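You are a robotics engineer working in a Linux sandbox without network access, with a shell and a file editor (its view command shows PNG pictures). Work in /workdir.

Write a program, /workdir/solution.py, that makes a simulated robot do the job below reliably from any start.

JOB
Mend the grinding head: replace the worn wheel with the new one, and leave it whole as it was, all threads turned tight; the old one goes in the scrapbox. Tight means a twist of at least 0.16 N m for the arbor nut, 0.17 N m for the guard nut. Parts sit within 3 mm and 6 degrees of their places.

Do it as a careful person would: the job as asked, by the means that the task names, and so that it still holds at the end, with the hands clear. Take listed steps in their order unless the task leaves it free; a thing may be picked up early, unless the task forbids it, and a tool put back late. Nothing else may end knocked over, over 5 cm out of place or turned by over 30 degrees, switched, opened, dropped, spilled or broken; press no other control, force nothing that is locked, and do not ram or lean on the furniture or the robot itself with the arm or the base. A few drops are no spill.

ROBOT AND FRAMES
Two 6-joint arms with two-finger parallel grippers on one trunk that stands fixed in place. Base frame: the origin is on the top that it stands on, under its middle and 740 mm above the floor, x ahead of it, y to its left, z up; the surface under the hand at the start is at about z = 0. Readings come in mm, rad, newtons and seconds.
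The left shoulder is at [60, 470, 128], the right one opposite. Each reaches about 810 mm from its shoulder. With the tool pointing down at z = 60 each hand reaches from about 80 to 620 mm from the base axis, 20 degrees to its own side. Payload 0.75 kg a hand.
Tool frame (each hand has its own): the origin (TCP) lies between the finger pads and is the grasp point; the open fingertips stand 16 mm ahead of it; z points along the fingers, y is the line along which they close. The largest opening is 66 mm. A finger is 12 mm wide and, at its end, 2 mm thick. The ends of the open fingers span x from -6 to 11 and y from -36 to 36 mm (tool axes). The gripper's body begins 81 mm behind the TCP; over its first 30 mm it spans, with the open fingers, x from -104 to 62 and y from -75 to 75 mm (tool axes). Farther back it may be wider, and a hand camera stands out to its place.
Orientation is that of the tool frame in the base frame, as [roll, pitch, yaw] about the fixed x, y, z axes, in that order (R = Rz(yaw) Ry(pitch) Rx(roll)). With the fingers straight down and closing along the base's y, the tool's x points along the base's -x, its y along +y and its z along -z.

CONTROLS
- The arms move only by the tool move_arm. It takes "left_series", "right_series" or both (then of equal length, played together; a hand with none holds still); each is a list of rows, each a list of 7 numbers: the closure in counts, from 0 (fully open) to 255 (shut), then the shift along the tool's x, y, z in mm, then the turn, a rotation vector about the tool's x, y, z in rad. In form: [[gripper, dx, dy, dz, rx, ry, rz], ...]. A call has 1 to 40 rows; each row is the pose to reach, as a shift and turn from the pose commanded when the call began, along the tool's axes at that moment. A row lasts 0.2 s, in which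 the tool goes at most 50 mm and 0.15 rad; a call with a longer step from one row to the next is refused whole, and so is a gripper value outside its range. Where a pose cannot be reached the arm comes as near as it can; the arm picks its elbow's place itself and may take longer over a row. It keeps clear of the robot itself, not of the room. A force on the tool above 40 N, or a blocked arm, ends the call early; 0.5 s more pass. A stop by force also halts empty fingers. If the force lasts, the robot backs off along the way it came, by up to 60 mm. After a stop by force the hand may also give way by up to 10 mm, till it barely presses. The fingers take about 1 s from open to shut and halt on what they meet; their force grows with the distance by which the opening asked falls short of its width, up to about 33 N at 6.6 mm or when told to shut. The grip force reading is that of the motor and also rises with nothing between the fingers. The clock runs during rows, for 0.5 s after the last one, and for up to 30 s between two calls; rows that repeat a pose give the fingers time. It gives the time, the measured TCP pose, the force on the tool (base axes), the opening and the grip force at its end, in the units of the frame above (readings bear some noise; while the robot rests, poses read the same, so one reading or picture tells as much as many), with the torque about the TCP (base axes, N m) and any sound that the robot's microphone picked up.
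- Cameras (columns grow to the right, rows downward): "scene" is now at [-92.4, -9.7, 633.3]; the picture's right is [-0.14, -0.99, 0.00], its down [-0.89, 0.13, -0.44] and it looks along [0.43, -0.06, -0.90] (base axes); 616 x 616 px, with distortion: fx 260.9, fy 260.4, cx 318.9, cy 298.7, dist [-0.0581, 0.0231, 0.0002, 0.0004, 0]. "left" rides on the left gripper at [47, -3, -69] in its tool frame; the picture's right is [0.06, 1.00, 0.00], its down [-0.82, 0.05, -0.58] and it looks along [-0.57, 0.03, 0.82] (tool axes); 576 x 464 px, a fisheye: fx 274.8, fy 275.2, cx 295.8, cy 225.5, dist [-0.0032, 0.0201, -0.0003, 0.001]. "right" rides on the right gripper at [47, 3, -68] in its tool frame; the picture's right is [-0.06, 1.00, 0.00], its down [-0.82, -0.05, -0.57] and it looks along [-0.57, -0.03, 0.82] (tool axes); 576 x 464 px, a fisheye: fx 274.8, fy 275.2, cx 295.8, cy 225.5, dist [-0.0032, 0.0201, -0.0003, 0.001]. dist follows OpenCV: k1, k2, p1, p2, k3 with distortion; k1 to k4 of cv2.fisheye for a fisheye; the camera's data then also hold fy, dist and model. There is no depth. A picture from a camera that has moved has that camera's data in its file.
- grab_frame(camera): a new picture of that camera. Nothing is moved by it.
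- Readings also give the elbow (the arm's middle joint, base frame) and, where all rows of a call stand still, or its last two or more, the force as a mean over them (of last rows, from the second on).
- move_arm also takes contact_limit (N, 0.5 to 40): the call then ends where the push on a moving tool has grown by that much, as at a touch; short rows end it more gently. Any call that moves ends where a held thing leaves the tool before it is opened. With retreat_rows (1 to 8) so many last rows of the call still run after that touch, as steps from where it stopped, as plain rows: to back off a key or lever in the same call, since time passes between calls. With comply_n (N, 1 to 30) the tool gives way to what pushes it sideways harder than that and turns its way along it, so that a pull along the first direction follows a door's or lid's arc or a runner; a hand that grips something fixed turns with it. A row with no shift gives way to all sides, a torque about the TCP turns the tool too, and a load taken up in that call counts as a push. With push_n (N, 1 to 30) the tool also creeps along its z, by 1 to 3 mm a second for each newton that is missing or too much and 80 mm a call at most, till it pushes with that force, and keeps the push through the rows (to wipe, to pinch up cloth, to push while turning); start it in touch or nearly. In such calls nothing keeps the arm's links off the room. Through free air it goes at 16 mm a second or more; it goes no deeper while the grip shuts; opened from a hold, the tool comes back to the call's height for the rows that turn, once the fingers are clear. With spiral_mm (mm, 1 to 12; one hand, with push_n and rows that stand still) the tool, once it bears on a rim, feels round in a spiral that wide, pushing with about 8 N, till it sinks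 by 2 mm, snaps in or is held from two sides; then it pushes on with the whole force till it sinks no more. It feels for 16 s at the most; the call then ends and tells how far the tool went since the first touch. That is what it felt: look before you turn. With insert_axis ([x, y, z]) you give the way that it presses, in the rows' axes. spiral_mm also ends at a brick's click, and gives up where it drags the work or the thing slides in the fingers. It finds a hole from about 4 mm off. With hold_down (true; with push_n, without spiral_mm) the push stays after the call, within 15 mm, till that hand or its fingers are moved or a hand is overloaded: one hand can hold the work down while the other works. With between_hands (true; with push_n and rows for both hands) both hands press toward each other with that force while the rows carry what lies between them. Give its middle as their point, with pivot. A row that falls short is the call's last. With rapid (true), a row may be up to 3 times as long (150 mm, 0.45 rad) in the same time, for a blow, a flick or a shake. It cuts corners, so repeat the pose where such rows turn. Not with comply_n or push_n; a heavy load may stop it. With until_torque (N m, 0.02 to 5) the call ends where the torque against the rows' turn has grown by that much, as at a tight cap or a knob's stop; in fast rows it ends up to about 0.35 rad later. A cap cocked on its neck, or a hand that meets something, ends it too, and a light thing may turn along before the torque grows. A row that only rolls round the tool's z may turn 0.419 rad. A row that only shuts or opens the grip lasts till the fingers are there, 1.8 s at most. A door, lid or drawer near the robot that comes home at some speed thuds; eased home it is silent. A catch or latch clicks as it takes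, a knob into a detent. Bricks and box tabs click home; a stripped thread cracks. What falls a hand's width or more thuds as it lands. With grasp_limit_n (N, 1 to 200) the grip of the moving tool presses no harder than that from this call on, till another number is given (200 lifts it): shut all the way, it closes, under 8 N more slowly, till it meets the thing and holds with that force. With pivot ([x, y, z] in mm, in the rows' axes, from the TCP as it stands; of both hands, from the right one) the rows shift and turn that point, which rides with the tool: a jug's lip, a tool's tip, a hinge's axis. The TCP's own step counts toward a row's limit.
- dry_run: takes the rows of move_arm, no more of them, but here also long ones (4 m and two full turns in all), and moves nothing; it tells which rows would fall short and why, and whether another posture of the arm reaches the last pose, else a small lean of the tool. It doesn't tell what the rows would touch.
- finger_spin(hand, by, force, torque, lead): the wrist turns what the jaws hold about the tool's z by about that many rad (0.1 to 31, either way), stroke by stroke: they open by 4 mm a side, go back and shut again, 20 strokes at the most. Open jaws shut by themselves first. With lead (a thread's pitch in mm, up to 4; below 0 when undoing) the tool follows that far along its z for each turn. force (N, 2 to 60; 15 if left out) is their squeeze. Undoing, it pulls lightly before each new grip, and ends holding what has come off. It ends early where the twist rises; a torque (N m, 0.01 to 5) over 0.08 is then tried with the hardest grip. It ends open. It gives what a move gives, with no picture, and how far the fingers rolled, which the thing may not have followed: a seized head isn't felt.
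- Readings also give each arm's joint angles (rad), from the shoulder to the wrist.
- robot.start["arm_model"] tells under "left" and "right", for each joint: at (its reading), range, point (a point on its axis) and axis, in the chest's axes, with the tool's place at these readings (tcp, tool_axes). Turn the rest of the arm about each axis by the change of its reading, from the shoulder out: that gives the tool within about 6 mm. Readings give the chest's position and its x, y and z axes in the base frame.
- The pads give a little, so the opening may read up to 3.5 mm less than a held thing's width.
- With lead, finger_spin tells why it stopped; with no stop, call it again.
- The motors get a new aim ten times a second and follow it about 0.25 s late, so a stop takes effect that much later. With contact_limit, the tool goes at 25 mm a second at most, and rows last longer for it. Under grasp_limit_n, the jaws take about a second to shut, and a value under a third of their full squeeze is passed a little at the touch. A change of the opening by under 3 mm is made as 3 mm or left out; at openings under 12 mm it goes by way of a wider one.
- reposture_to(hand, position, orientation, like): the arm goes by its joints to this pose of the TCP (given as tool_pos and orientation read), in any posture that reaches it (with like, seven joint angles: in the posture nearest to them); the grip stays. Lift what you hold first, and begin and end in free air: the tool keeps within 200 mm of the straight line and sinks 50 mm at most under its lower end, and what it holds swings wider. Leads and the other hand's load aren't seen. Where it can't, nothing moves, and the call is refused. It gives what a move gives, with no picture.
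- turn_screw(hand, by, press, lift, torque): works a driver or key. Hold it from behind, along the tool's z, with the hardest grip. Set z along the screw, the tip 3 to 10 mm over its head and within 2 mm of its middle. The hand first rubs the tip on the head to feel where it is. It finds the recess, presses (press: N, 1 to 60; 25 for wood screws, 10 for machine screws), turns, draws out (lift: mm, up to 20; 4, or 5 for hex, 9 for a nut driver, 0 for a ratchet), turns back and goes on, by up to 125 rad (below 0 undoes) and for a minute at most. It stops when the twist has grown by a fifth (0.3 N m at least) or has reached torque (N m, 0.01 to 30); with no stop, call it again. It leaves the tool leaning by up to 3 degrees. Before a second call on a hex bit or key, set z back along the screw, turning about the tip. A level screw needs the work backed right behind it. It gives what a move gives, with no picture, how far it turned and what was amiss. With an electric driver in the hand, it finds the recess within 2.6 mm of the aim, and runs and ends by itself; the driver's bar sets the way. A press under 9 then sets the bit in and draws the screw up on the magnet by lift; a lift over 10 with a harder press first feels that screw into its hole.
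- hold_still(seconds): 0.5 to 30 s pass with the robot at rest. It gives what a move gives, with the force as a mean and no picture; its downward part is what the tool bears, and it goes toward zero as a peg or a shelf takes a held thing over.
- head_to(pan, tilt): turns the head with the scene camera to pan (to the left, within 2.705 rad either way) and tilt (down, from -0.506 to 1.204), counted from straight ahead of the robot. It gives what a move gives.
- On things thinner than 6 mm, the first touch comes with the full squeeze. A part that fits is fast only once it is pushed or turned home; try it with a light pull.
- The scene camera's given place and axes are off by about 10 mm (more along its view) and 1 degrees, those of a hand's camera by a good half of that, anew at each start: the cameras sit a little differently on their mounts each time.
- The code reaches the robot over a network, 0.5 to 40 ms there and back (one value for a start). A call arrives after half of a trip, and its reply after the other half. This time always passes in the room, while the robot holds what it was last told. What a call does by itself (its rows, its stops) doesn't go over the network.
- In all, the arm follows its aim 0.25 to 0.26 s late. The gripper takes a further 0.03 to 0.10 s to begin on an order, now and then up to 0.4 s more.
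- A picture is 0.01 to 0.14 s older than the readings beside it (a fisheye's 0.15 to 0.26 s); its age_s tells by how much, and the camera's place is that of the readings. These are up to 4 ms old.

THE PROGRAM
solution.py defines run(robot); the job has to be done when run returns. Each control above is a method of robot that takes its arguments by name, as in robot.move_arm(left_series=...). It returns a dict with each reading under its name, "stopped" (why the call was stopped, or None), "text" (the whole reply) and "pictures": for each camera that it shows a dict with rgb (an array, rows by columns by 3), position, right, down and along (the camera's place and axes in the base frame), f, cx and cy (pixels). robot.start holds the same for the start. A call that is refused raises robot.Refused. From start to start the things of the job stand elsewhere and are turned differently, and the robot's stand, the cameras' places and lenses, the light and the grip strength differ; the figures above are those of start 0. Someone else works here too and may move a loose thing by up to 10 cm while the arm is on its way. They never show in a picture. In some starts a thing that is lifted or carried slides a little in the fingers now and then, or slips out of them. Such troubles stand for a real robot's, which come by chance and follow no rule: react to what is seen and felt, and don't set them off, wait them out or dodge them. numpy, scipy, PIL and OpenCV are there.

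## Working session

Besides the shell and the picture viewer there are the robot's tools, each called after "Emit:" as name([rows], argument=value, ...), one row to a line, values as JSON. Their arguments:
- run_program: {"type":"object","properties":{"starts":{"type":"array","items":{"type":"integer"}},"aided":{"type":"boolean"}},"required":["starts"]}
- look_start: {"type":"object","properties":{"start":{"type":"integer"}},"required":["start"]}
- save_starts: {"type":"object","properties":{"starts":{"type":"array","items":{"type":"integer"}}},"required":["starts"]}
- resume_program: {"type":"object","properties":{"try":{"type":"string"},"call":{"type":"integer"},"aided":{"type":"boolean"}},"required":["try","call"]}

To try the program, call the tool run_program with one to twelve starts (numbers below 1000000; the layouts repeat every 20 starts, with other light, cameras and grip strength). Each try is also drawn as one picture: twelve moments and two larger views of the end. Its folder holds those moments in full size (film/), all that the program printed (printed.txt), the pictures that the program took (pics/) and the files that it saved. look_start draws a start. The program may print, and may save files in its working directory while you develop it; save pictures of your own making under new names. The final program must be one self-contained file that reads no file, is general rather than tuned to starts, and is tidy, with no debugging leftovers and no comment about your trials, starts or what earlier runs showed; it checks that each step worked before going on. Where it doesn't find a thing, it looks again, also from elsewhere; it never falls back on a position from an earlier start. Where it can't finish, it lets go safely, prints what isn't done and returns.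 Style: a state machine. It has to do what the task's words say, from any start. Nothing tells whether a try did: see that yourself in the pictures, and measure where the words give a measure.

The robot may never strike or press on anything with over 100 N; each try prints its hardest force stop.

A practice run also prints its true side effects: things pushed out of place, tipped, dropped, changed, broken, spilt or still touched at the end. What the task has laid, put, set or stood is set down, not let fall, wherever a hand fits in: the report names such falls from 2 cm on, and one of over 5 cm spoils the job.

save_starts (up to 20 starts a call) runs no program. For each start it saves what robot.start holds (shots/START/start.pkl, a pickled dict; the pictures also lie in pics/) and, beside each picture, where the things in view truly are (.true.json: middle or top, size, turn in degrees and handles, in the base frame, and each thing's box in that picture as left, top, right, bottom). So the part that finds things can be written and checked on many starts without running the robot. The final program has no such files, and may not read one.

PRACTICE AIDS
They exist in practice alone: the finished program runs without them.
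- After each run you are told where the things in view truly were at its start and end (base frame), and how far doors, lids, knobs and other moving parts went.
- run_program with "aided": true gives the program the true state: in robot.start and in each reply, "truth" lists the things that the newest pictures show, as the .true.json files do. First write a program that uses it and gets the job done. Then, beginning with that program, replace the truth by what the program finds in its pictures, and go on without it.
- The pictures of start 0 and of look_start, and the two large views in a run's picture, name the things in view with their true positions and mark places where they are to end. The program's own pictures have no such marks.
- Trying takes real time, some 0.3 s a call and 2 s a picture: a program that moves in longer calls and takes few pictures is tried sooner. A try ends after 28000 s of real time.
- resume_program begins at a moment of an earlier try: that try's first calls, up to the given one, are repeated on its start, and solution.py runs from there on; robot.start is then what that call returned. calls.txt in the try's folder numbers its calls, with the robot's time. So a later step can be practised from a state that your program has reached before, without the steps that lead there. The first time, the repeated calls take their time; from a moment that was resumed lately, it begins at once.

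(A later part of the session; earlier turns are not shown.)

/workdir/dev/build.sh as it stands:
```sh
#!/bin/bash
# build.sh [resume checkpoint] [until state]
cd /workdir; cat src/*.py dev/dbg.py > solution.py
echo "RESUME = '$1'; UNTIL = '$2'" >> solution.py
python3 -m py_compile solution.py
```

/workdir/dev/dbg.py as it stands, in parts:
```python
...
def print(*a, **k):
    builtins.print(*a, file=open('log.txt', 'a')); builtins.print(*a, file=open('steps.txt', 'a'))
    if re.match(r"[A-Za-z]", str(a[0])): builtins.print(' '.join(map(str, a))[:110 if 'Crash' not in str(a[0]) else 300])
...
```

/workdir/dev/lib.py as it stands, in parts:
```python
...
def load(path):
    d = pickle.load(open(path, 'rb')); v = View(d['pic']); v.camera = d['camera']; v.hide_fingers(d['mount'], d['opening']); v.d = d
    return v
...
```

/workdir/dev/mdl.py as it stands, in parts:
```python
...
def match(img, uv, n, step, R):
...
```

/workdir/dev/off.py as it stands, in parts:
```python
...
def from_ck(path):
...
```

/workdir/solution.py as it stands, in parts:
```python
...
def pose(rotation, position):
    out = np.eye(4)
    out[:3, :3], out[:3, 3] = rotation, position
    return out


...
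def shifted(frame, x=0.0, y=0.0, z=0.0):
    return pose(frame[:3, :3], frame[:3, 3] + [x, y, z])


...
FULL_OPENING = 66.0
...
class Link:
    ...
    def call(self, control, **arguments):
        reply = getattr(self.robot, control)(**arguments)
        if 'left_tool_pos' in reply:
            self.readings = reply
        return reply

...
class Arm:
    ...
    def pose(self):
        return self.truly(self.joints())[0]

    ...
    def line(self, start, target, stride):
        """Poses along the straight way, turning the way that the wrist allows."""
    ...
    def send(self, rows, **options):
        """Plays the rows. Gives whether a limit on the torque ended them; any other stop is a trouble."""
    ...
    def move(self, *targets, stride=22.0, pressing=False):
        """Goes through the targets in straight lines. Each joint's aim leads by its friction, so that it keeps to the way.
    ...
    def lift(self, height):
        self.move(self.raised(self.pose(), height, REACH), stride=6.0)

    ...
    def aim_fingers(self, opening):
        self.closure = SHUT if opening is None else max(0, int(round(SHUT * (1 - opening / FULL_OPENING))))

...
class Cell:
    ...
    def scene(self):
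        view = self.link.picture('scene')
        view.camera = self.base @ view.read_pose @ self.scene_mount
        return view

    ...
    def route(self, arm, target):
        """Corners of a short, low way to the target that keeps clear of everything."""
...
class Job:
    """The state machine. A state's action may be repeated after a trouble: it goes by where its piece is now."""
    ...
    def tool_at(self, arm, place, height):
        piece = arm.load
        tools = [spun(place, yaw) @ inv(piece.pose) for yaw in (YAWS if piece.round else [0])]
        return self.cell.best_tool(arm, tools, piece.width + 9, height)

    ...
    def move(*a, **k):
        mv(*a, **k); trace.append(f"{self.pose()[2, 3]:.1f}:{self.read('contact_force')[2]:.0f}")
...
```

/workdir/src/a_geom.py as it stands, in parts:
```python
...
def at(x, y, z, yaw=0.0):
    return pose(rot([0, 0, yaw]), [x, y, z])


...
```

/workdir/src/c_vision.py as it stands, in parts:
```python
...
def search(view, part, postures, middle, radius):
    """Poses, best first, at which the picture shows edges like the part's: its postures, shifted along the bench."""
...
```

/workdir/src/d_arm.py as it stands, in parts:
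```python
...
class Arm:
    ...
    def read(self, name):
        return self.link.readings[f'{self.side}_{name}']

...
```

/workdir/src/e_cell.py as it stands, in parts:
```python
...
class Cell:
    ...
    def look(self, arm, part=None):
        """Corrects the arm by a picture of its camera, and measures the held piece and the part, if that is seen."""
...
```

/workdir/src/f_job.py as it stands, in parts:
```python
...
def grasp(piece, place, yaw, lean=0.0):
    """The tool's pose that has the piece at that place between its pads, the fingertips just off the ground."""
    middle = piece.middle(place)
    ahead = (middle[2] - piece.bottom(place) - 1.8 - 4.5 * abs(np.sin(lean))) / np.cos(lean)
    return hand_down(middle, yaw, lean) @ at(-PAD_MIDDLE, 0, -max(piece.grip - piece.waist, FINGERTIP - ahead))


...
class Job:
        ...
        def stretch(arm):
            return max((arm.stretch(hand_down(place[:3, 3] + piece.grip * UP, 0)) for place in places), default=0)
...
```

View /workdir/view/a.png

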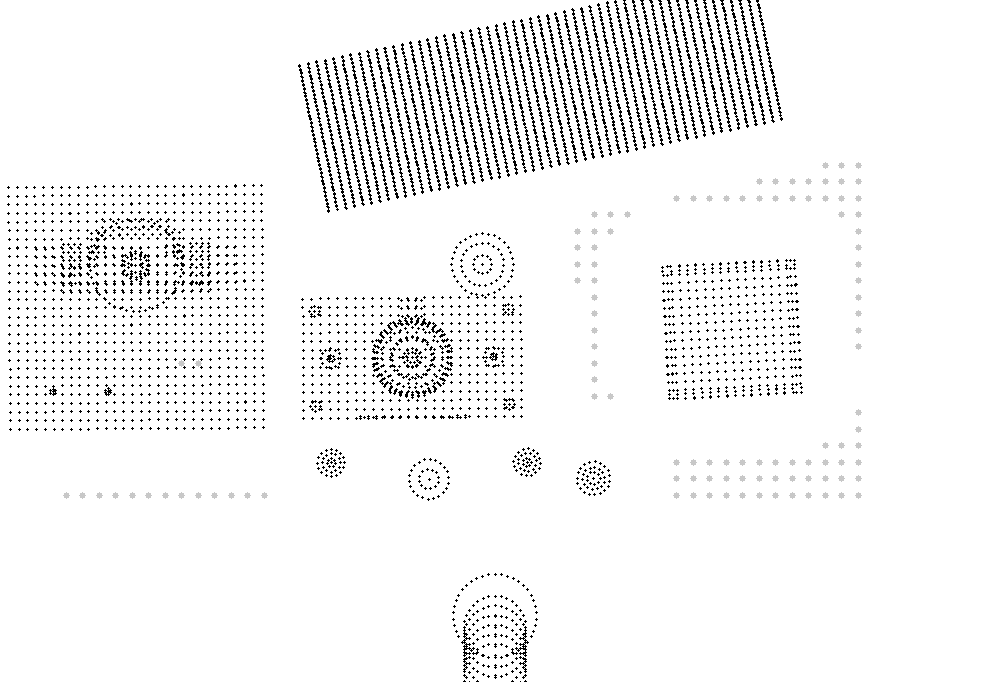

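```bash
cd /workdir; grep -H -E "slipped|left the tool" runs/*/log.txt runs/*/printed.txt 2>/dev/null | grep -v "printed.txt.*slipped" | sed 's/runs\///; s/\/log.txt//; s/; the commanded.*//' | cut -c1-150 | sort -u | head -70; ls runs | sed 's/_start.*//' | uniq -c | tr '\n' ' '
```

```text
006_start0/printed.txt:go t 52.7 [ -9.64  65.89 153.83] [ -1.46  -2.98 120.13] ('miss', array([10.52,  5.3 ,  1.96, -0.26, -0.72,  0.76])) F [1.1, 0.8
011_start0/printed.txt:   STOPPED 300 stopped in row 8 (left hand): the held thing left the tool
012_start0/printed.txt:   STOPPED 116 stopped in row 6 (right hand): the held thing left the tool
012_start0/printed.txt:   STOPPED 467 stopped in row 4 (left hand): the held thing left the tool
012_start4/printed.txt:   STOPPED 105 stopped in row 32 (right hand): the held thing left the tool
012_start5/printed.txt:   STOPPED 439 stopped in row 4 (right hand): the held thing left the tool
012_start6/printed.txt:   STOPPED 582 stopped in row 4 (left hand): the held thing left the tool
012_start7/printed.txt:   STOPPED 594 stopped in row 3 (left hand): the held thing left the tool
012_start7/printed.txt:arbor nut on: the left arm was stopped: stopped in row 3 (left hand): the held thing left the tool
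012_start8/printed.txt:   STOPPED 414 stopped in row 2 (left hand): the held thing left the tool
019_start18:   STOPPED 59 stopped in row 15 (left hand): the held thing left the tool
019_start18:left guard nut off: the left guard nut slipped out of the fingers
019_start2:   STOPPED 263 stopped in row 9 (right hand): the held thing left the tool
019_start2:worn wheel in the scrapbox: the worn wheel slipped out of the fingers
019_start6:   STOPPED 269 stopped in row 5 (left hand): the held thing left the tool
019_start6:   STOPPED 378 stopped in row 8 (left hand): the held thing left the tool
019_start6:flange off: the flange slipped out of the fingers
019_start6:new wheel on: the new wheel slipped out of the fingers
021_start4:   STOPPED 140 stopped in row 8 (left hand): the held thing left the tool
021_start4:left guard nut off: the left guard nut slipped out of the fingers
024_start0:   STOPPED 56 stopped in row 12 (left hand): the held thing left the tool
024_start0:left guard nut off: the left guard nut slipped out of the fingers
024_start3/printed.txt:right guard nut off: the right arm was stopped: stopped in row 7 (right hand): the held thing left the tool; t
024_start3:   STOPPED 127 stopped in row 3 (right hand): the held thing left the tool
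024_start3:   STOPPED 141 stopped in row 7 (right hand): the held thing left the tool
024_start3:right guard nut off: the right arm was stopped: stopped in row 7 (right hand): the held thing left the tool
024_start3:right guard nut off: the right guard nut slipped out of the fingers
      1 002       3 003       1 004       1 005       1 006       1 007       1 008       1 009       2 010       1 011      12 012       1 013       1 014       1 015       1 016       1 017       1 018      12 019       1 020       8 021       1 022       1 023      12 024 
```

```bash
cd /workdir; ls runs/024_start16 | grep -v "^v[0-9]" | head -20; ls runs/024_start16/film | head -20; python3 - <<'E'
import cv2
im=cv2.imread('/workdir/start0/pics/000_scene.png'); print(im.shape)
E
```

```text
calls.txt
ck0.pkl
ck132.pkl
ck141.pkl
ck150.pkl
ck159.pkl
ck168.pkl
ck66.pkl
ck7.pkl
film
film.png
log.txt
pics
printed.txt
solution.py
steps.txt
00_0s.png
01_30s.png
02_59s.png
03_78s.png
04_104s.png
05_138s.png
06_180s.png
07_227s.png
08_288s.png
09_350s.png
10_450s.png
11_570s.png
(616, 616, 3)
```

```bash
cd /workdir; cat > dev/x9.py <<'E'

# guard drop experiment
_bring = Job.bring
def bring(self, arm, place, height):
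    cell = self.cell
    if arm.load is not cell.guard: return _bring(self, arm, place, height)
    rng = np.random.default_rng(int(abs(cell.base[0, 3] * 1e4)) % 100000)
    way = cell.route(arm, shifted(self.tool_at(arm, place, height), z=height))
    frames = [f for a, b in zip([arm.pose()] + way, way) for f in arm.line(a, b, 22)]
    k = int(rng.uniform(0.1, 1.0) * len(frames))
    arm.move(frames[k], *[]) if len(way) == 1 else arm.move(*frames[:k + 1])
    print(f'DROP guard at {(arm.pose() @ arm.load.pose)[:3, 3].round()} {k}/{len(frames)}')
    arm.load.holder, arm.load.lost, arm.load = None, True, None
    arm.aim_fingers(FULL_OPENING); arm.send([[0] * 7] * 5)
    arm.lift(30)
    reply = cell.link.call('grab_frame', camera=arm.side)
    arm.lift(60); cell.link.call('head_to', pan=0.5, tilt=1.15)
    reply = cell.link.call('grab_frame', camera='scene')
    print('G', [{k: v for k, v in t.items() if k in ('centre', 'tilt', 'turn', 'size')} for t in reply['truth'] if t['name'] == 'wheel guard'])
    raise KeyboardInterrupt
Job.bring = bring
E
bash dev/build.sh; cat dev/x9.py >> solution.py; python3 -m py_compile solution.py; python3 -c "
import json,glob
d=json.load(open(glob.glob('/workdir/shots/0/pics/*scene.true.json')[0])); print([t for t in (d if isinstance(d,list) else d['things']) if 'guard' in t['name']])"
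```

```text
[{'name': 'wheel guard', 'centre': [255.0, 65.0, 90.0], 'size': [180.0, 84.0, 90.0], 'yaw': -90.0, 'tilt': 0, 'foot_top_z': [45.0, 135.0], 'box': [230, 256, 305, 286]}, {'name': 'guard nut', 'centre': [255.0, 139.0, 118.0], 'size': [24.0, 24.0, 17.0], 'yaw': -90.0, 'tilt': 0, 'foot_top_z': [110.0, 127.0], 'box': [229, 265, 241, 276]}, {'name': 'guard nut', 'centre': [255.0, -9.0, 118.0], 'size': [24.0, 24.0, 17.0], 'yaw': -90.0, 'tilt': 0, 'foot_top_z': [110.0, 127.0], 'box': [292, 258, 303, 269]}, {'name': 'guard rest', 'centre': [341.0, 315.0, 42.0], 'size': [132.0, 44.0, 64.0], 'yaw': -90.0, 'tilt': 0, 'foot_top_z': [10.0, 74.0], 'box': [147, 250, 207, 282]}, {'name': 'guard board', 'centre': [305.0, 315.0, 9.0], 'size': [230.0, 220.0, 18.0], 'yaw': -90.0, 'tilt': 0, 'foot_top_z': [0.0, 18.0], 'box': [134, 248, 226, 327]}]
```

Emit:
run_program(starts=[0,1,2,3,5,6,10,11,12,15], aided=true)

```text
start 0: the program ran to its end; ended at 332 s after 159 calls; force stops 0; side effects: none; picture: runs/025_start0/film.png
truly, at the start (base frame, mm): wheel guard middle [255.0, 65.0, 90.0], turned -90.0 degrees; new wheel middle [133.0, -8.0, 10.0], turned 102.0 degrees; guard nut middle [255.0, 139.0, 118.0], turned -90.0 degrees; guard nut middle [255.0, -9.0, 118.0], turned -90.0 degrees; worn wheel middle [255.0, 65.0, 55.0], turned -90.0 degrees; scrapbox top [221.0, -203.0, 4.0], turned -104.0 degrees; guard rest middle [341.0, 315.0, 42.0], turned -90.0 degrees; guard board middle [305.0, 315.0, 9.0], turned -90.0 degrees; scrapbox middle [221.0, -203.0, 18.0], turned -104.0 degrees; wheel change leaflet middle [560.0, 46.0, 133.0], turned -91.0 degrees
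truly, at the end (base frame, mm): wheel guard middle [292.0, 219.0, 50.0], turned -60.0 degrees; new wheel middle [133.0, -8.0, 10.0], turned 102.0 degrees; outer flange middle [255.0, 65.0, 70.0], turned -90.0 degrees; arbor nut middle [255.0, 65.0, 84.0], turned -90.0 degrees; guard nut middle [172.0, 194.0, 12.0], turned 108.0 degrees; guard nut middle [317.0, -76.0, 9.0], turned -36.0 degrees; worn wheel middle [255.0, 65.0, 55.0], turned -90.0 degrees; scrapbox top [221.0, -203.0, 4.0], turned -104.0 degrees; guard rest middle [365.0, 339.0, 42.0], turned -89.0 degrees; scrapbox middle [221.0, -203.0, 18.0], turned -104.0 degrees; guard board middle [305.0, 315.0, 9.0], turned -90.0 degrees; wheel change leaflet middle [560.0, 46.0, 133.0], turned -91.0 degrees
DROP guard at [ 77. 212. 166.] 13/17
G [{'centre': [292.0, 219.0, 50.0], 'size': [180.0, 84.0, 90.0], 'tilt': 135}]
END c159 real488

start 1: the program ran to its end; ended at 326 s after 149 calls; force stops 0; side effects: none; picture: runs/025_start1/film.png
truly, at the start (base frame, mm): wheel guard middle [255.0, 65.0, 90.0], turned -90.0 degrees; new wheel middle [145.0, -85.0, 10.0], turned -84.0 degrees; guard nut middle [255.0, 139.0, 118.0], turned -90.0 degrees; guard nut middle [255.0, -9.0, 118.0], turned -90.0 degrees; worn wheel middle [255.0, 65.0, 55.0], turned -90.0 degrees; scrapbox top [181.0, -243.0, 4.0], turned -78.0 degrees; guard rest middle [341.0, 315.0, 42.0], turned -90.0 degrees; guard board middle [305.0, 315.0, 9.0], turned -90.0 degrees; scrapbox middle [181.0, -243.0, 18.0], turned -78.0 degrees; wheel change leaflet middle [567.0, -19.0, 133.0], turned -89.0 degrees
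truly, at the end (base frame, mm): wheel guard middle [269.0, 215.0, 34.0], turned -73.0 degrees; new wheel middle [145.0, -85.0, 10.0], turned -84.0 degrees; outer flange middle [255.0, 65.0, 70.0], turned -90.0 degrees; arbor nut middle [255.0, 65.0, 84.0], turned -90.0 degrees; guard nut middle [316.0, -75.0, 9.0], turned -46.0 degrees; worn wheel middle [255.0, 65.0, 55.0], turned -90.0 degrees; scrapbox top [181.0, -243.0, 4.0], turned -78.0 degrees; scrapbox middle [181.0, -243.0, 18.0], turned -78.0 degrees; guard rest middle [344.0, 322.0, 42.0], turned -89.0 degrees; guard board middle [305.0, 315.0, 9.0], turned -90.0 degrees; wheel change leaflet middle [567.0, -19.0, 133.0], turned -89.0 degrees
DROP guard at [ 62. 148. 166.] 10/17
G [{'centre': [269.0, 215.0, 34.0], 'size': [180.0, 84.0, 90.0], 'tilt': 50}]
END c149 real494

start 2: the program ran to its end; ended at 325 s after 150 calls; force stops 0; side effects: none; picture: runs/025_start2/film.png
truly, at the start (base frame, mm): wheel guard middle [255.0, 65.0, 90.0], turned -90.0 degrees; new wheel middle [132.0, 61.0, 10.0], turned -66.0 degrees; guard nut middle [255.0, 139.0, 118.0], turned -90.0 degrees; guard nut middle [255.0, -9.0, 118.0], turned -90.0 degrees; worn wheel middle [255.0, 65.0, 55.0], turned -90.0 degrees; scrapbox top [219.0, -191.0, 4.0], turned 120.0 degrees; guard rest middle [341.0, 315.0, 42.0], turned -90.0 degrees; scrapbox middle [219.0, -191.0, 18.0], turned 120.0 degrees; guard board middle [305.0, 315.0, 9.0], turned -90.0 degrees; wheel change leaflet middle [565.0, -38.0, 133.0], turned -91.0 degrees
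truly, at the end (base frame, mm): wheel guard middle [286.0, 188.0, 54.0], turned -48.0 degrees; new wheel middle [132.0, 61.0, 10.0], turned -66.0 degrees; outer flange middle [255.0, 65.0, 70.0], turned -90.0 degrees; arbor nut middle [255.0, 65.0, 84.0], turned -90.0 degrees; guard nut middle [350.0, 140.0, 9.0], turned 162.0 degrees; guard nut middle [321.0, -69.0, 9.0], turned -36.0 degrees; worn wheel middle [255.0, 65.0, 55.0], turned -90.0 degrees; scrapbox top [219.0, -191.0, 4.0], turned 120.0 degrees; guard rest middle [340.0, 309.0, 42.0], turned -83.0 degrees; scrapbox middle [219.0, -191.0, 18.0], turned 120.0 degrees; guard board middle [305.0, 315.0, 9.0], turned -90.0 degrees; wheel change leaflet middle [565.0, -38.0, 133.0], turned -91.0 degrees
DROP guard at [ 68. 174. 165.] 11/17
G [{'centre': [286.0, 188.0, 54.0], 'size': [180.0, 84.0, 90.0], 'tilt': 166}]
END c150 real471

start 3: the program ran to its end; ended at 337 s after 157 calls; force stops 0; side effects: none; picture: runs/025_start3/film.png
truly, at the start (base frame, mm): wheel guard middle [255.0, 65.0, 90.0], turned -90.0 degrees; new wheel middle [233.0, -215.0, 10.0], turned -67.0 degrees; guard nut middle [255.0, 139.0, 118.0], turned -90.0 degrees; guard nut middle [255.0, -9.0, 118.0], turned -90.0 degrees; worn wheel middle [255.0, 65.0, 55.0], turned -90.0 degrees; scrapbox top [390.0, -175.0, 4.0], turned -87.0 degrees; guard rest middle [341.0, 315.0, 42.0], turned -90.0 degrees; scrapbox middle [390.0, -175.0, 18.0], turned -87.0 degrees; guard board middle [305.0, 315.0, 9.0], turned -90.0 degrees; wheel change leaflet middle [593.0, -3.0, 133.0], turned -91.0 degrees
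truly, at the end (base frame, mm): wheel guard middle [451.0, 100.0, 39.0], turned -93.0 degrees; new wheel middle [233.0, -215.0, 10.0], turned -67.0 degrees; outer flange middle [255.0, 65.0, 70.0], turned -93.0 degrees; arbor nut middle [255.0, 65.0, 84.0], turned -90.0 degrees; guard nut middle [162.0, 143.0, 9.0], turned -15.0 degrees; guard nut middle [208.0, -81.0, 9.0], turned -79.0 degrees; worn wheel middle [255.0, 65.0, 55.0], turned -93.0 degrees; scrapbox top [390.0, -175.0, 4.0], turned -87.0 degrees; scrapbox middle [390.0, -175.0, 18.0], turned -87.0 degrees; guard rest middle [341.0, 315.0, 42.0], turned -90.0 degrees; guard board middle [305.0, 315.0, 9.0], turned -90.0 degrees; wheel change leaflet middle [593.0, -3.0, 133.0], turned -91.0 degrees
DROP guard at [ 23.  15. 165.] 3/17
G [{'centre': [451.0, 100.0, 39.0], 'size': [180.0, 84.0, 90.0], 'tilt': 135}]
END c157 real492

start 5: the program ran to its end; ended at 321 s after 144 calls; force stops 0; side effects: guard rest tipped; guard rest was pushed out of place; picture: runs/025_start5/film.png
truly, at the start (base frame, mm): wheel guard middle [255.0, -35.0, 90.0], turned -90.0 degrees; new wheel middle [164.0, -45.0, 10.0], turned 168.0 degrees; guard nut middle [255.0, 39.0, 118.0], turned -90.0 degrees; guard nut middle [255.0, -109.0, 118.0], turned -90.0 degrees; worn wheel middle [255.0, -35.0, 55.0], turned -90.0 degrees; scrapbox top [192.0, -233.0, 4.0], turned 71.0 degrees; guard rest middle [341.0, 215.0, 42.0], turned -90.0 degrees; scrapbox middle [192.0, -233.0, 18.0], turned 71.0 degrees; guard board middle [305.0, 215.0, 9.0], turned -90.0 degrees; wheel change leaflet middle [601.0, -125.0, 133.0], turned -84.0 degrees
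truly, at the end (base frame, mm): wheel guard middle [288.0, 181.0, 49.0], turned -67.0 degrees; new wheel middle [164.0, -45.0, 10.0], turned 168.0 degrees; outer flange middle [255.0, -35.0, 70.0], turned -90.0 degrees; arbor nut middle [255.0, -35.0, 84.0], turned -90.0 degrees; guard nut middle [354.0, 42.0, 9.0], turned 126.0 degrees; guard nut middle [354.0, -107.0, 9.0], turned 87.0 degrees; worn wheel middle [255.0, -35.0, 55.0], turned -90.0 degrees; scrapbox top [192.0, -233.0, 4.0], turned 71.0 degrees; scrapbox middle [192.0, -233.0, 18.0], turned 71.0 degrees; guard rest middle [442.0, 217.0, 28.0], turned -96.0 degrees; guard board middle [305.0, 215.0, 9.0], turned -90.0 degrees
DROP guard at [ 74. 212. 183.] 13/18
G [{'centre': [288.0, 181.0, 49.0], 'size': [180.0, 84.0, 90.0], 'tilt': 135}]
END c144 real455

start 6: the program ran to its end; ended at 330 s after 155 calls; force stops 0; side effects: none; picture: runs/025_start6/film.png
truly, at the start (base frame, mm): wheel guard middle [255.0, 65.0, 90.0], turned -90.0 degrees; new wheel middle [162.0, -31.0, 10.0], turned -161.0 degrees; guard nut middle [255.0, 139.0, 118.0], turned -90.0 degrees; guard nut middle [255.0, -9.0, 118.0], turned -90.0 degrees; worn wheel middle [255.0, 65.0, 55.0], turned -90.0 degrees; scrapbox top [336.0, -143.0, 4.0], turned -128.0 degrees; guard rest middle [341.0, 315.0, 42.0], turned -90.0 degrees; scrapbox middle [336.0, -143.0, 18.0], turned -128.0 degrees; guard board middle [305.0, 315.0, 9.0], turned -90.0 degrees; wheel change leaflet middle [582.0, 39.0, 133.0], turned -101.0 degrees
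truly, at the end (base frame, mm): wheel guard middle [345.0, 317.0, 59.0], turned -90.0 degrees; new wheel middle [162.0, -31.0, 10.0], turned -161.0 degrees; outer flange middle [255.0, 65.0, 70.0], turned -90.0 degrees; arbor nut middle [255.0, 65.0, 84.0], turned -90.0 degrees; guard nut middle [255.0, 235.0, 19.0], turned -143.0 degrees; guard nut middle [196.0, -94.0, 9.0], turned -37.0 degrees; worn wheel middle [255.0, 65.0, 55.0], turned -90.0 degrees; scrapbox top [336.0, -143.0, 4.0], turned -128.0 degrees; guard rest middle [341.0, 315.0, 42.0], turned -90.0 degrees; guard board middle [305.0, 315.0, 9.0], turned -90.0 degrees; scrapbox middle [336.0, -143.0, 18.0], turned -128.0 degrees; wheel change leaflet middle [582.0, 39.0, 133.0], turned -101.0 degrees
DROP guard at [ 89. 252. 165.] 15/17
G [{'centre': [345.0, 317.0, 59.0], 'size': [180.0, 84.0, 90.0], 'tilt': 0}]
END c155 real493

start 10: the program ran to its end; ended at 353 s after 165 calls; force stops 0; side effects: none; picture: runs/025_start10/film.png
truly, at the start (base frame, mm): wheel guard middle [255.0, 65.0, 90.0], turned -90.0 degrees; new wheel middle [371.0, 97.0, 10.0], turned 112.0 degrees; guard nut middle [255.0, 139.0, 118.0], turned -90.0 degrees; guard nut middle [255.0, -9.0, 118.0], turned -90.0 degrees; worn wheel middle [255.0, 65.0, 55.0], turned -90.0 degrees; scrapbox top [332.0, -147.0, 4.0], turned 22.0 degrees; guard rest middle [341.0, 315.0, 42.0], turned -90.0 degrees; scrapbox middle [332.0, -147.0, 18.0], turned 22.0 degrees; guard board middle [305.0, 315.0, 9.0], turned -90.0 degrees; wheel change leaflet middle [562.0, 85.0, 133.0], turned -84.0 degrees
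truly, at the end (base frame, mm): wheel guard middle [438.0, 140.0, 39.0], turned -71.0 degrees; new wheel middle [371.0, 97.0, 10.0], turned 112.0 degrees; outer flange middle [255.0, 65.0, 70.0], turned -85.0 degrees; arbor nut middle [255.0, 65.0, 84.0], turned -90.0 degrees; guard nut middle [158.0, 144.0, 9.0], turned -60.0 degrees; guard nut middle [186.0, -82.0, 9.0], turned 50.0 degrees; worn wheel middle [255.0, 65.0, 55.0], turned -81.0 degrees; scrapbox top [332.0, -147.0, 4.0], turned 22.0 degrees; guard rest middle [341.0, 317.0, 42.0], turned -89.0 degrees; wheel change leaflet middle [562.0, 85.0, 133.0], turned -84.0 degrees; guard board middle [305.0, 318.0, 9.0], turned -89.0 degrees; scrapbox middle [332.0, -147.0, 18.0], turned 22.0 degrees
DROP guard at [ 41.  62. 163.] 6/17
G [{'centre': [438.0, 140.0, 39.0], 'size': [180.0, 84.0, 90.0], 'tilt': 135}]
END c165 real485

start 11: the program ran to its end; ended at 322 s after 153 calls; force stops 0; side effects: none; picture: runs/025_start11/film.png
truly, at the start (base frame, mm): wheel guard middle [255.0, 15.0, 90.0], turned -90.0 degrees; new wheel middle [257.0, -162.0, 10.0], turned -136.0 degrees; guard nut middle [255.0, 89.0, 118.0], turned -90.0 degrees; guard nut middle [255.0, -59.0, 118.0], turned -90.0 degrees; worn wheel middle [255.0, 15.0, 55.0], turned -90.0 degrees; scrapbox top [258.0, -303.0, 4.0], turned -74.0 degrees; wheel change leaflet middle [504.0, -93.0, 133.0], turned -105.0 degrees; guard rest middle [341.0, 265.0, 42.0], turned -90.0 degrees; scrapbox middle [258.0, -303.0, 18.0], turned -74.0 degrees; guard board middle [305.0, 265.0, 9.0], turned -90.0 degrees
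truly, at the end (base frame, mm): wheel guard middle [380.0, 120.0, 43.0], turned -28.0 degrees; new wheel middle [257.0, -162.0, 10.0], turned -136.0 degrees; outer flange middle [255.0, 15.0, 70.0], turned -96.0 degrees; arbor nut middle [255.0, 15.0, 84.0], turned -90.0 degrees; guard nut middle [262.0, 187.0, 19.0], turned -104.0 degrees; guard nut middle [169.0, -110.0, 9.0], turned -136.0 degrees; worn wheel middle [255.0, 15.0, 55.0], turned -97.0 degrees; scrapbox top [258.0, -303.0, 4.0], turned -74.0 degrees; scrapbox middle [258.0, -303.0, 18.0], turned -74.0 degrees; wheel change leaflet middle [512.0, -97.0, 133.0], turned -107.0 degrees; guard rest middle [341.0, 265.0, 42.0], turned -90.0 degrees; guard board middle [305.0, 265.0, 9.0], turned -90.0 degrees
DROP guard at [ 29.  31. 163.] 4/17
G [{'centre': [380.0, 120.0, 43.0], 'size': [180.0, 84.0, 90.0], 'tilt': 123}]
END c153 real485

start 12: the program ran to its end; ended at 349 s after 155 calls; force stops 0; side effects: none; picture: runs/025_start12/film.png
truly, at the start (base frame, mm): wheel guard middle [255.0, 65.0, 90.0], turned -90.0 degrees; new wheel middle [379.0, 134.0, 10.0], turned 66.0 degrees; guard nut middle [255.0, 139.0, 118.0], turned -90.0 degrees; guard nut middle [255.0, -9.0, 118.0], turned -90.0 degrees; worn wheel middle [255.0, 65.0, 55.0], turned -90.0 degrees; scrapbox top [268.0, -215.0, 4.0], turned -115.0 degrees; guard rest middle [341.0, 315.0, 42.0], turned -90.0 degrees; wheel change leaflet middle [549.0, 111.0, 133.0], turned -86.0 degrees; scrapbox middle [268.0, -215.0, 18.0], turned -115.0 degrees; guard board middle [305.0, 315.0, 9.0], turned -90.0 degrees
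truly, at the end (base frame, mm): wheel guard middle [412.0, 231.0, 44.0], turned -68.0 degrees; new wheel middle [379.0, 134.0, 10.0], turned 66.0 degrees; outer flange middle [255.0, 65.0, 70.0], turned -90.0 degrees; arbor nut middle [255.0, 65.0, 84.0], turned -90.0 degrees; guard nut middle [152.0, 137.0, 9.0], turned -14.0 degrees; guard nut middle [315.0, -74.0, 9.0], turned -38.0 degrees; worn wheel middle [255.0, 65.0, 55.0], turned -90.0 degrees; scrapbox top [268.0, -215.0, 4.0], turned -115.0 degrees; guard rest middle [322.0, 293.0, 42.0], turned -97.0 degrees; scrapbox middle [268.0, -215.0, 18.0], turned -115.0 degrees; guard board middle [305.0, 315.0, 9.0], turned -90.0 degrees; wheel change leaflet middle [561.0, 107.0, 133.0], turned -88.0 degrees
DROP guard at [ 88. 252. 167.] 15/17
G [{'centre': [412.0, 231.0, 44.0], 'size': [180.0, 84.0, 90.0], 'tilt': 148}]
END c155 real492

start 15: the program ran to its end; ended at 323 s after 154 calls; force stops 0; side effects: none; picture: runs/025_start15/film.png
truly, at the start (base frame, mm): wheel guard middle [205.0, 15.0, 90.0], turned -90.0 degrees; new wheel middle [290.0, -139.0, 10.0], turned -13.0 degrees; guard nut middle [205.0, 89.0, 118.0], turned -90.0 degrees; guard nut middle [205.0, -59.0, 118.0], turned -90.0 degrees; worn wheel middle [205.0, 15.0, 55.0], turned -90.0 degrees; scrapbox top [216.0, -280.0, 4.0], turned -69.0 degrees; guard rest middle [291.0, 265.0, 42.0], turned -90.0 degrees; scrapbox middle [216.0, -280.0, 18.0], turned -69.0 degrees; wheel change leaflet middle [536.0, -67.0, 133.0], turned -83.0 degrees; guard board middle [255.0, 265.0, 9.0], turned -90.0 degrees
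truly, at the end (base frame, mm): wheel guard middle [125.0, 118.0, 41.0], turned -12.0 degrees; new wheel middle [290.0, -139.0, 10.0], turned -13.0 degrees; outer flange middle [205.0, 15.0, 70.0], turned -90.0 degrees; arbor nut middle [205.0, 15.0, 84.0], turned -90.0 degrees; guard nut middle [303.0, 89.0, 9.0], turned 178.0 degrees; guard nut middle [153.0, -137.0, 9.0], turned -85.0 degrees; worn wheel middle [205.0, 15.0, 55.0], turned -90.0 degrees; scrapbox top [216.0, -280.0, 4.0], turned -69.0 degrees; scrapbox middle [216.0, -280.0, 18.0], turned -69.0 degrees; guard rest middle [292.0, 266.0, 42.0], turned -92.0 degrees; guard board middle [256.0, 272.0, 9.0], turned -92.0 degrees; wheel change leaflet middle [536.0, -67.0, 133.0], turned -83.0 degrees
DROP guard at [ 65. 171. 164.] 11/17
G [{'centre': [125.0, 118.0, 41.0], 'size': [180.0, 84.0, 90.0], 'tilt': 140}]
END c154 real473
```

```bash
cd /workdir; python3 - <<'E'
import cv2, glob, numpy as np
ims=[]
for s in (0,1,3,10,11,15):
    f=sorted(glob.glob(f'runs/025_start{s}/pics/*_left.png'))[-1]
    ims.append(cv2.resize(cv2.imread(f),(384,309),interpolation=cv2.INTER_AREA))
cv2.imwrite('view/a.jpg',np.vstack([np.hstack(ims[:3]),np.hstack(ims[3:])]))
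im=cv2.imread('runs/025_start3/film.png'); print(im.shape)
E
```

```text
(1000, 1280, 3)
```

View /workdir/view/a.jpg

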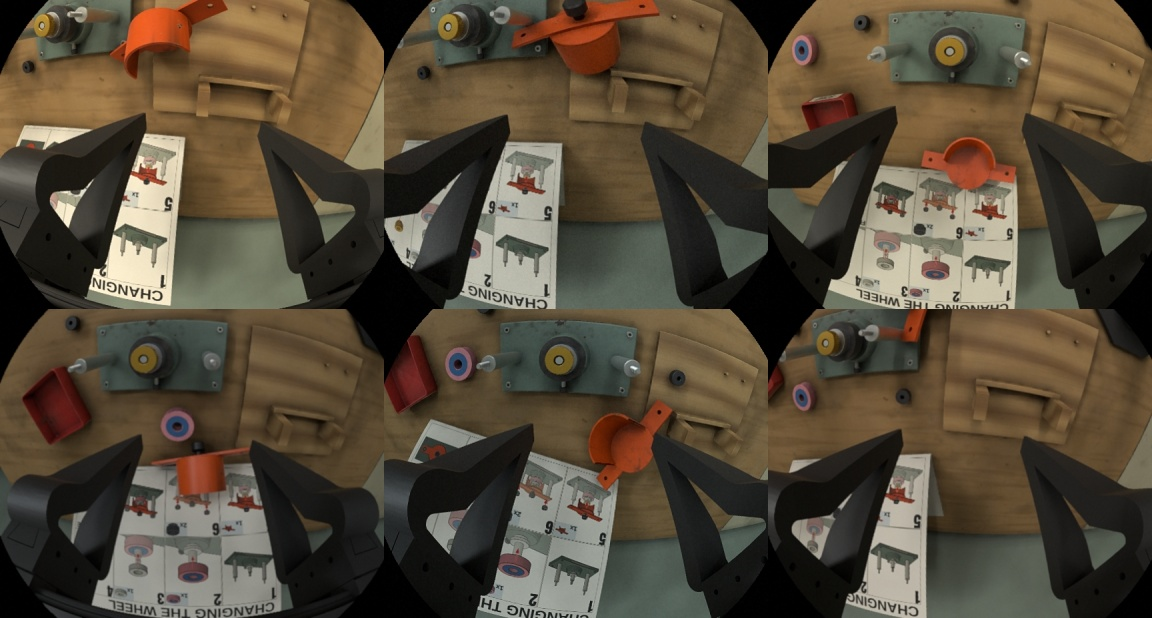

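```bash
cd /workdir; python3 - <<'E'
import glob,re,os
for d in sorted(glob.glob('runs/0*')):
    f=d+'/steps.txt' if os.path.exists(d+'/steps.txt') else d+'/printed.txt'
    if not os.path.exists(f): continue
    L=open(f).read().split('\n'); st=''
    for i,l in enumerate(L):
        if l.startswith('=='): st=l[3:].split(' c')[0]
        if 'STOPPED' in l and 'left the tool' in l:
            prev=[x for x in L[max(0,i-6):i] if re.match(r' +c\d+',x)][-2:]
            print(d[5:],st,'|',l.strip()[:30],'|',' || '.join(re.sub(r' +',' ',re.sub(r'.*-> ','',x))[:32]+' '+re.search(r' o[\d.]+',x).group(0) for x in prev))
E
```

```text
011_start0 new wheel on | STOPPED 300 stopped in row 8 ( | 
012_start0 right guard nut off | STOPPED 116 stopped in row 6 ( | 
012_start0 arbor nut on | STOPPED 467 stopped in row 4 ( | 
012_start4 right guard nut off | STOPPED 105 stopped in row 32  | 
012_start5 arbor nut on | STOPPED 439 stopped in row 4 ( | 
012_start6 arbor nut on | STOPPED 582 stopped in row 4 ( | 
012_start7 arbor nut on | STOPPED 594 stopped in row 3 ( | 
012_start8 arbor nut on | STOPPED 414 stopped in row 2 ( | 
019_start18 left guard nut off | STOPPED 59 stopped in row 15 ( | L[ -0.9 76.6 149.4] w-2.76 tilt0  o22.9 || L[-100.4 93.7 57.3] w-2.54 tilt0  o0.0
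019_start2 worn wheel in the scrapbox | STOPPED 263 stopped in row 9 ( | R[ 0.6 0.8 64.1] w0.37 tilt0.5 F  o54.9 || R[ 0.6 0.9 105.5] w0.37 tilt0.4   o9.3
019_start6 flange off | STOPPED 269 stopped in row 5 ( | L[ 0.9 -1.3 113.3] w-0.27 tilt0.  o34.5 || L[-36. -0.7 136.3] w-0.12 tilt0.  o0.0
019_start6 new wheel on | STOPPED 378 stopped in row 8 ( | L[-94.6 -96.6 17.8] w1.58 tilt0.  o54.5 || L[-94.6 -96.3 56.9] w1.58 tilt0.  o18.8
021_start4 left guard nut off | STOPPED 140 stopped in row 8 ( | L[ 11.4 194.5 27.9] w-0.44 tilt0  o22.8 || L[ 10.9 195.5 62.7] w-0.43 tilt0  o0.0
024_start0 left guard nut off | STOPPED 56 stopped in row 12 ( | L[ -0.4 74.5 148.5] w-2.74 tilt0  o22.4 || L[ -1.6 174.4 103.7] w-2.43 tilt  o0.0
024_start3 right guard nut off | STOPPED 127 stopped in row 3 ( | R[ 0.3 -73.8 139.6] w-2.74 tilt0  o22.4 || R[ 0.4 -74. 151.8] w-2.75 tilt0.  o0.0
024_start3 right guard nut off | STOPPED 141 stopped in row 7 ( | R[ 0.4 -74.4 133.1] w2.74 tilt0.  o22.8 || R[-21.3 -68.8 132.6] w0.52 tilt2  o0.0
```

```bash
cd /workdir; cat > dev/t21.py <<'E'
exec(open('/workdir/dev/off.py').read())
job, c = from_ck('runs/024_start17/ck453.pkl')
print([a.error[8:11] for a in c.arms])
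print('     ', ' '.join(f'{y:4d}' for y in range(-180, 181, 30)))
for x in range(60, 420, 30):
    print(f'{x:4d} ', ' '.join(f"{max(a.stretch(shifted(grasp(c.worn_wheel, c.base @ at(x, y, 0), 0), z=40)) for a in c.arms)*1000:4.0f}" for y in range(-180, 181, 30)))
E
python3 dev/t21.py; for s in 0 1 2 3 5 6 10 11 12 15; do grep -m1 -A0 "recognise new" runs/025_start$s/log.txt | cut -c1-100; done
```

```text
[array([-26.67,   7.17,   0.97]), array([-13.2 ,   5.71,   1.6 ])]
      -180 -150 -120  -90  -60  -30    0   30   60   90  120  150  180
  60  1106 1057 1009  961  913  865  817  844  892  940  988 1037 1085
  90  1109 1061 1013  965  917  869  821  847  895  943  991 1039 1087
 120  1115 1067 1019  971  923  876  829  853  900  948  996 1044 1092
 150  1122 1074 1027  979  932  885  839  861  908  955 1003 1051 1099
 180  1132 1085 1037  991  944  898  852  872  919  966 1013 1060 1108
 210  1144 1097 1050 1004  958  912  867  886  932  978 1025 1072 1119
 240  1157 1111 1065 1020  974  930  885  903  948  993 1039 1085 1132
 270  1173 1128 1082 1037  993  949  906  922  966 1010 1056 1101 1147
 300  1191 1146 1101 1057 1014  971  928  943  986 1030 1074 1119 1164
 330  1210 1166 1122 1079 1036  994  953  966 1008 1051 1094 1138 1183
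 360  1231 1188 1145 1102 1061 1020  980  991 1032 1074 1117 1160 1203
 390  1254 1211 1169 1128 1087 1047 1008 1018 1058 1099 1140 1183 1225
  recognise new wheel True [-122.1  -72.8   -0.     0.     0.    -0. ]  true-est[ 0.1 -0.2  0.2] til
  recognise new wheel True [-109.6 -149.6   -0.     0.     0.    -0. ]  true-est[-0.4 -0.4  0.2] til
  recognise new wheel True [-123.2   -3.3   -0.     0.     0.     0. ]  true-est[ 0.2 -0.7  0.2] til
  recognise new wheel True [ -22.1 -279.1   -0.     0.     0.    -0. ]  true-est[ 0.1 -0.9  0.2] til
  recognise new wheel True [-92.5  -9.8  -0.    0.    0.   -0. ]  true-est[ 1.5 -0.2  0.2] tilt0
  recognise new wheel True [-91.6 -95.6  -0.    0.    0.   -0. ]  true-est[-1.4 -0.4  0.2] tilt0
  recognise new wheel True [113.2  32.7  -0.    0.    0.   -0. ]  true-est[ 2.8 -0.7  0.2] tilt0
  recognise new wheel True [   1.9 -176.6   -0.     0.     0.    -0. ]  true-est[ 0.1 -0.4  0.2] til
  recognise new wheel True [125.6  70.6  -0.    0.    0.    0. ]  true-est[-1.6 -1.6  0.2] tilt0
  recognise new wheel True [  83.  -153.5   -0.     0.     0.    -0. ]  true-est[ 2.  -0.5  0.2] til
```

```bash
cd /workdir; python3 - <<'E'
import cv2, glob, numpy as np
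ims=[]
for s in (4,9):
    im=cv2.imread(f'runs/024_start{s}/film.png'); ims.append(im[520:,:])
cv2.imwrite('view/a.jpg',cv2.resize(np.vstack(ims),None,fx=0.85,fy=0.85,interpolation=cv2.INTER_AREA))
E
for s in 4 9; do grep " DROP" runs/024_start$s/log.txt; done
```

```text
 DROP right guard nut at [-31.3 -93.1 137.2] c126
 DROP right guard nut at [ -94.9 -108.5  138.3] c105
 DROP arbor nut at [-59.2 -71.9  98.5] c237
```

View /workdir/view/a.jpg

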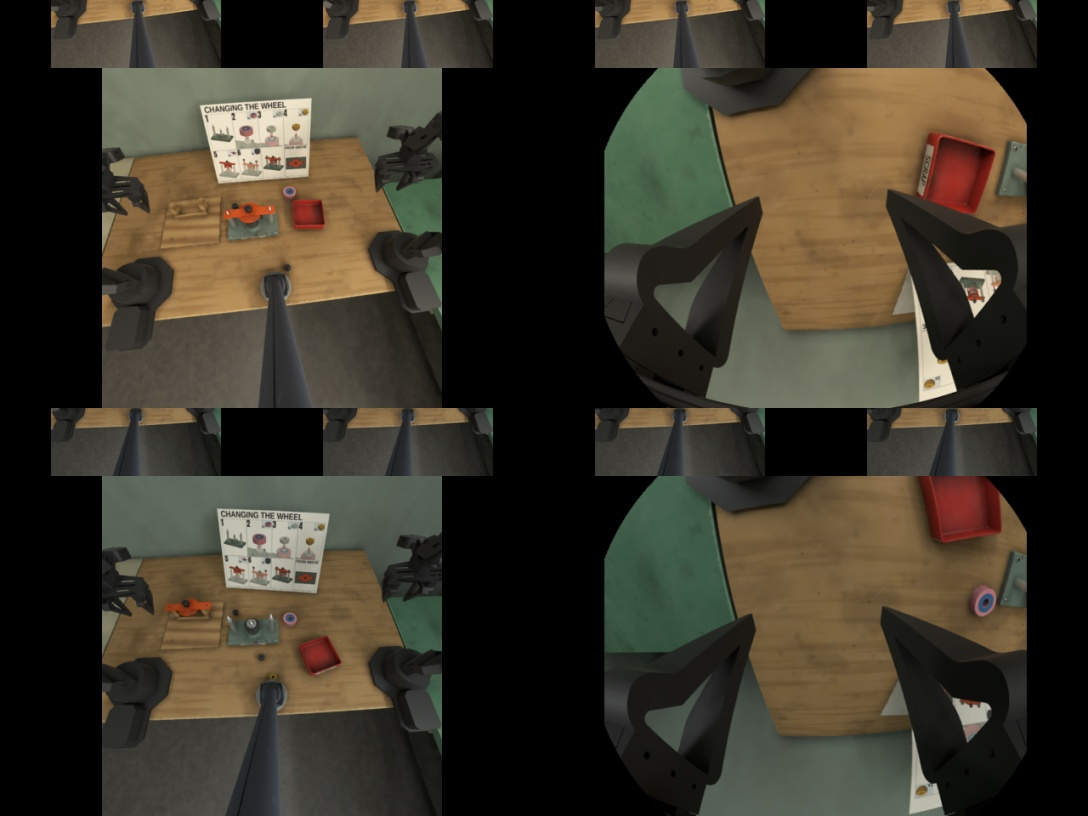

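View /workdir/runs/024_start4/pics/002_scene.png

```text
The path /workdir/runs/024_start4/pics/002_scene.png does not exist. Please provide a valid path.
```

```bash
cd /workdir; python3 - <<'E'
import cv2, glob, numpy as np, re
ims=[]
for s,pat in ((16,'Examined True'),(2,'Examined True \[-63'),(19,None),(17,'Examined False \[-131'),(13,'Examined False \[129')):
    L=open(f'runs/024_start{s}/log.txt').read().split('\n')
    if pat is None: i=[i for i,l in enumerate(L) if 'DROP flange' in l][0]+1
    else: i=[i for i,l in enumerate(L) if re.search(pat,l)][-1]-2
    if s==13: i=[i for i,l in enumerate(L) if 'DROP worn' in l][0]+1
    n=int(re.search(r'look(\d+)',L[i]).group(1)); print(s,n,L[i][:100])
    ims.append(cv2.resize(cv2.imread(f'runs/024_start{s}/v{n:03d}.jpg')[:640,130:1030],(420,299),interpolation=cv2.INTER_AREA))
ims.append(ims[0]*0)
cv2.imwrite('view/a.jpg',np.vstack([np.hstack(ims[:3]),np.hstack(ims[3:])]))
E
```

```text
16 36   look36 c176 R[ -88.8 -177.3   74.3] yaw57 tilt0.2 F[1.2, 3.8, -0.5] o66.0 d[ 0.2  0.  -0.1 -0.  -0
2 131   look131 c476 L[-81.2  27.2  46.8] yaw-57 tilt0.0 F[-0.4, -1.0, 2.1] o66.0 d[-0.2 -0.1 -0.4 -0.1 -0
19 71   look71 c425 L[-35.5  27.2 178.7] yaw0 tilt0.3 F[-0.3, -0.3, 0.5] o65.9 d[-0.3 -0.1 -0.1  0.   0.1 
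17 91   look91 c498 L[-148.7  -18.    42.2] yaw-57 tilt0.2 F[0.7, -2.0, -1.4] o66.0 d[-0.2 -0.2  0.  -0.1 
13 181   look181 c714 L[-80.9   3.2 176.3] yaw-0 tilt0.2 F[1.0, -4.6, 0.3] o66.1 d[-0.1 -0.2  0.2 -0.1  0. <stdin>:3: SyntaxWarning: invalid escape sequence '\['
<stdin>:3: SyntaxWarning: invalid escape sequence '\['
<stdin>:3: SyntaxWarning: invalid escape sequence '\['
```

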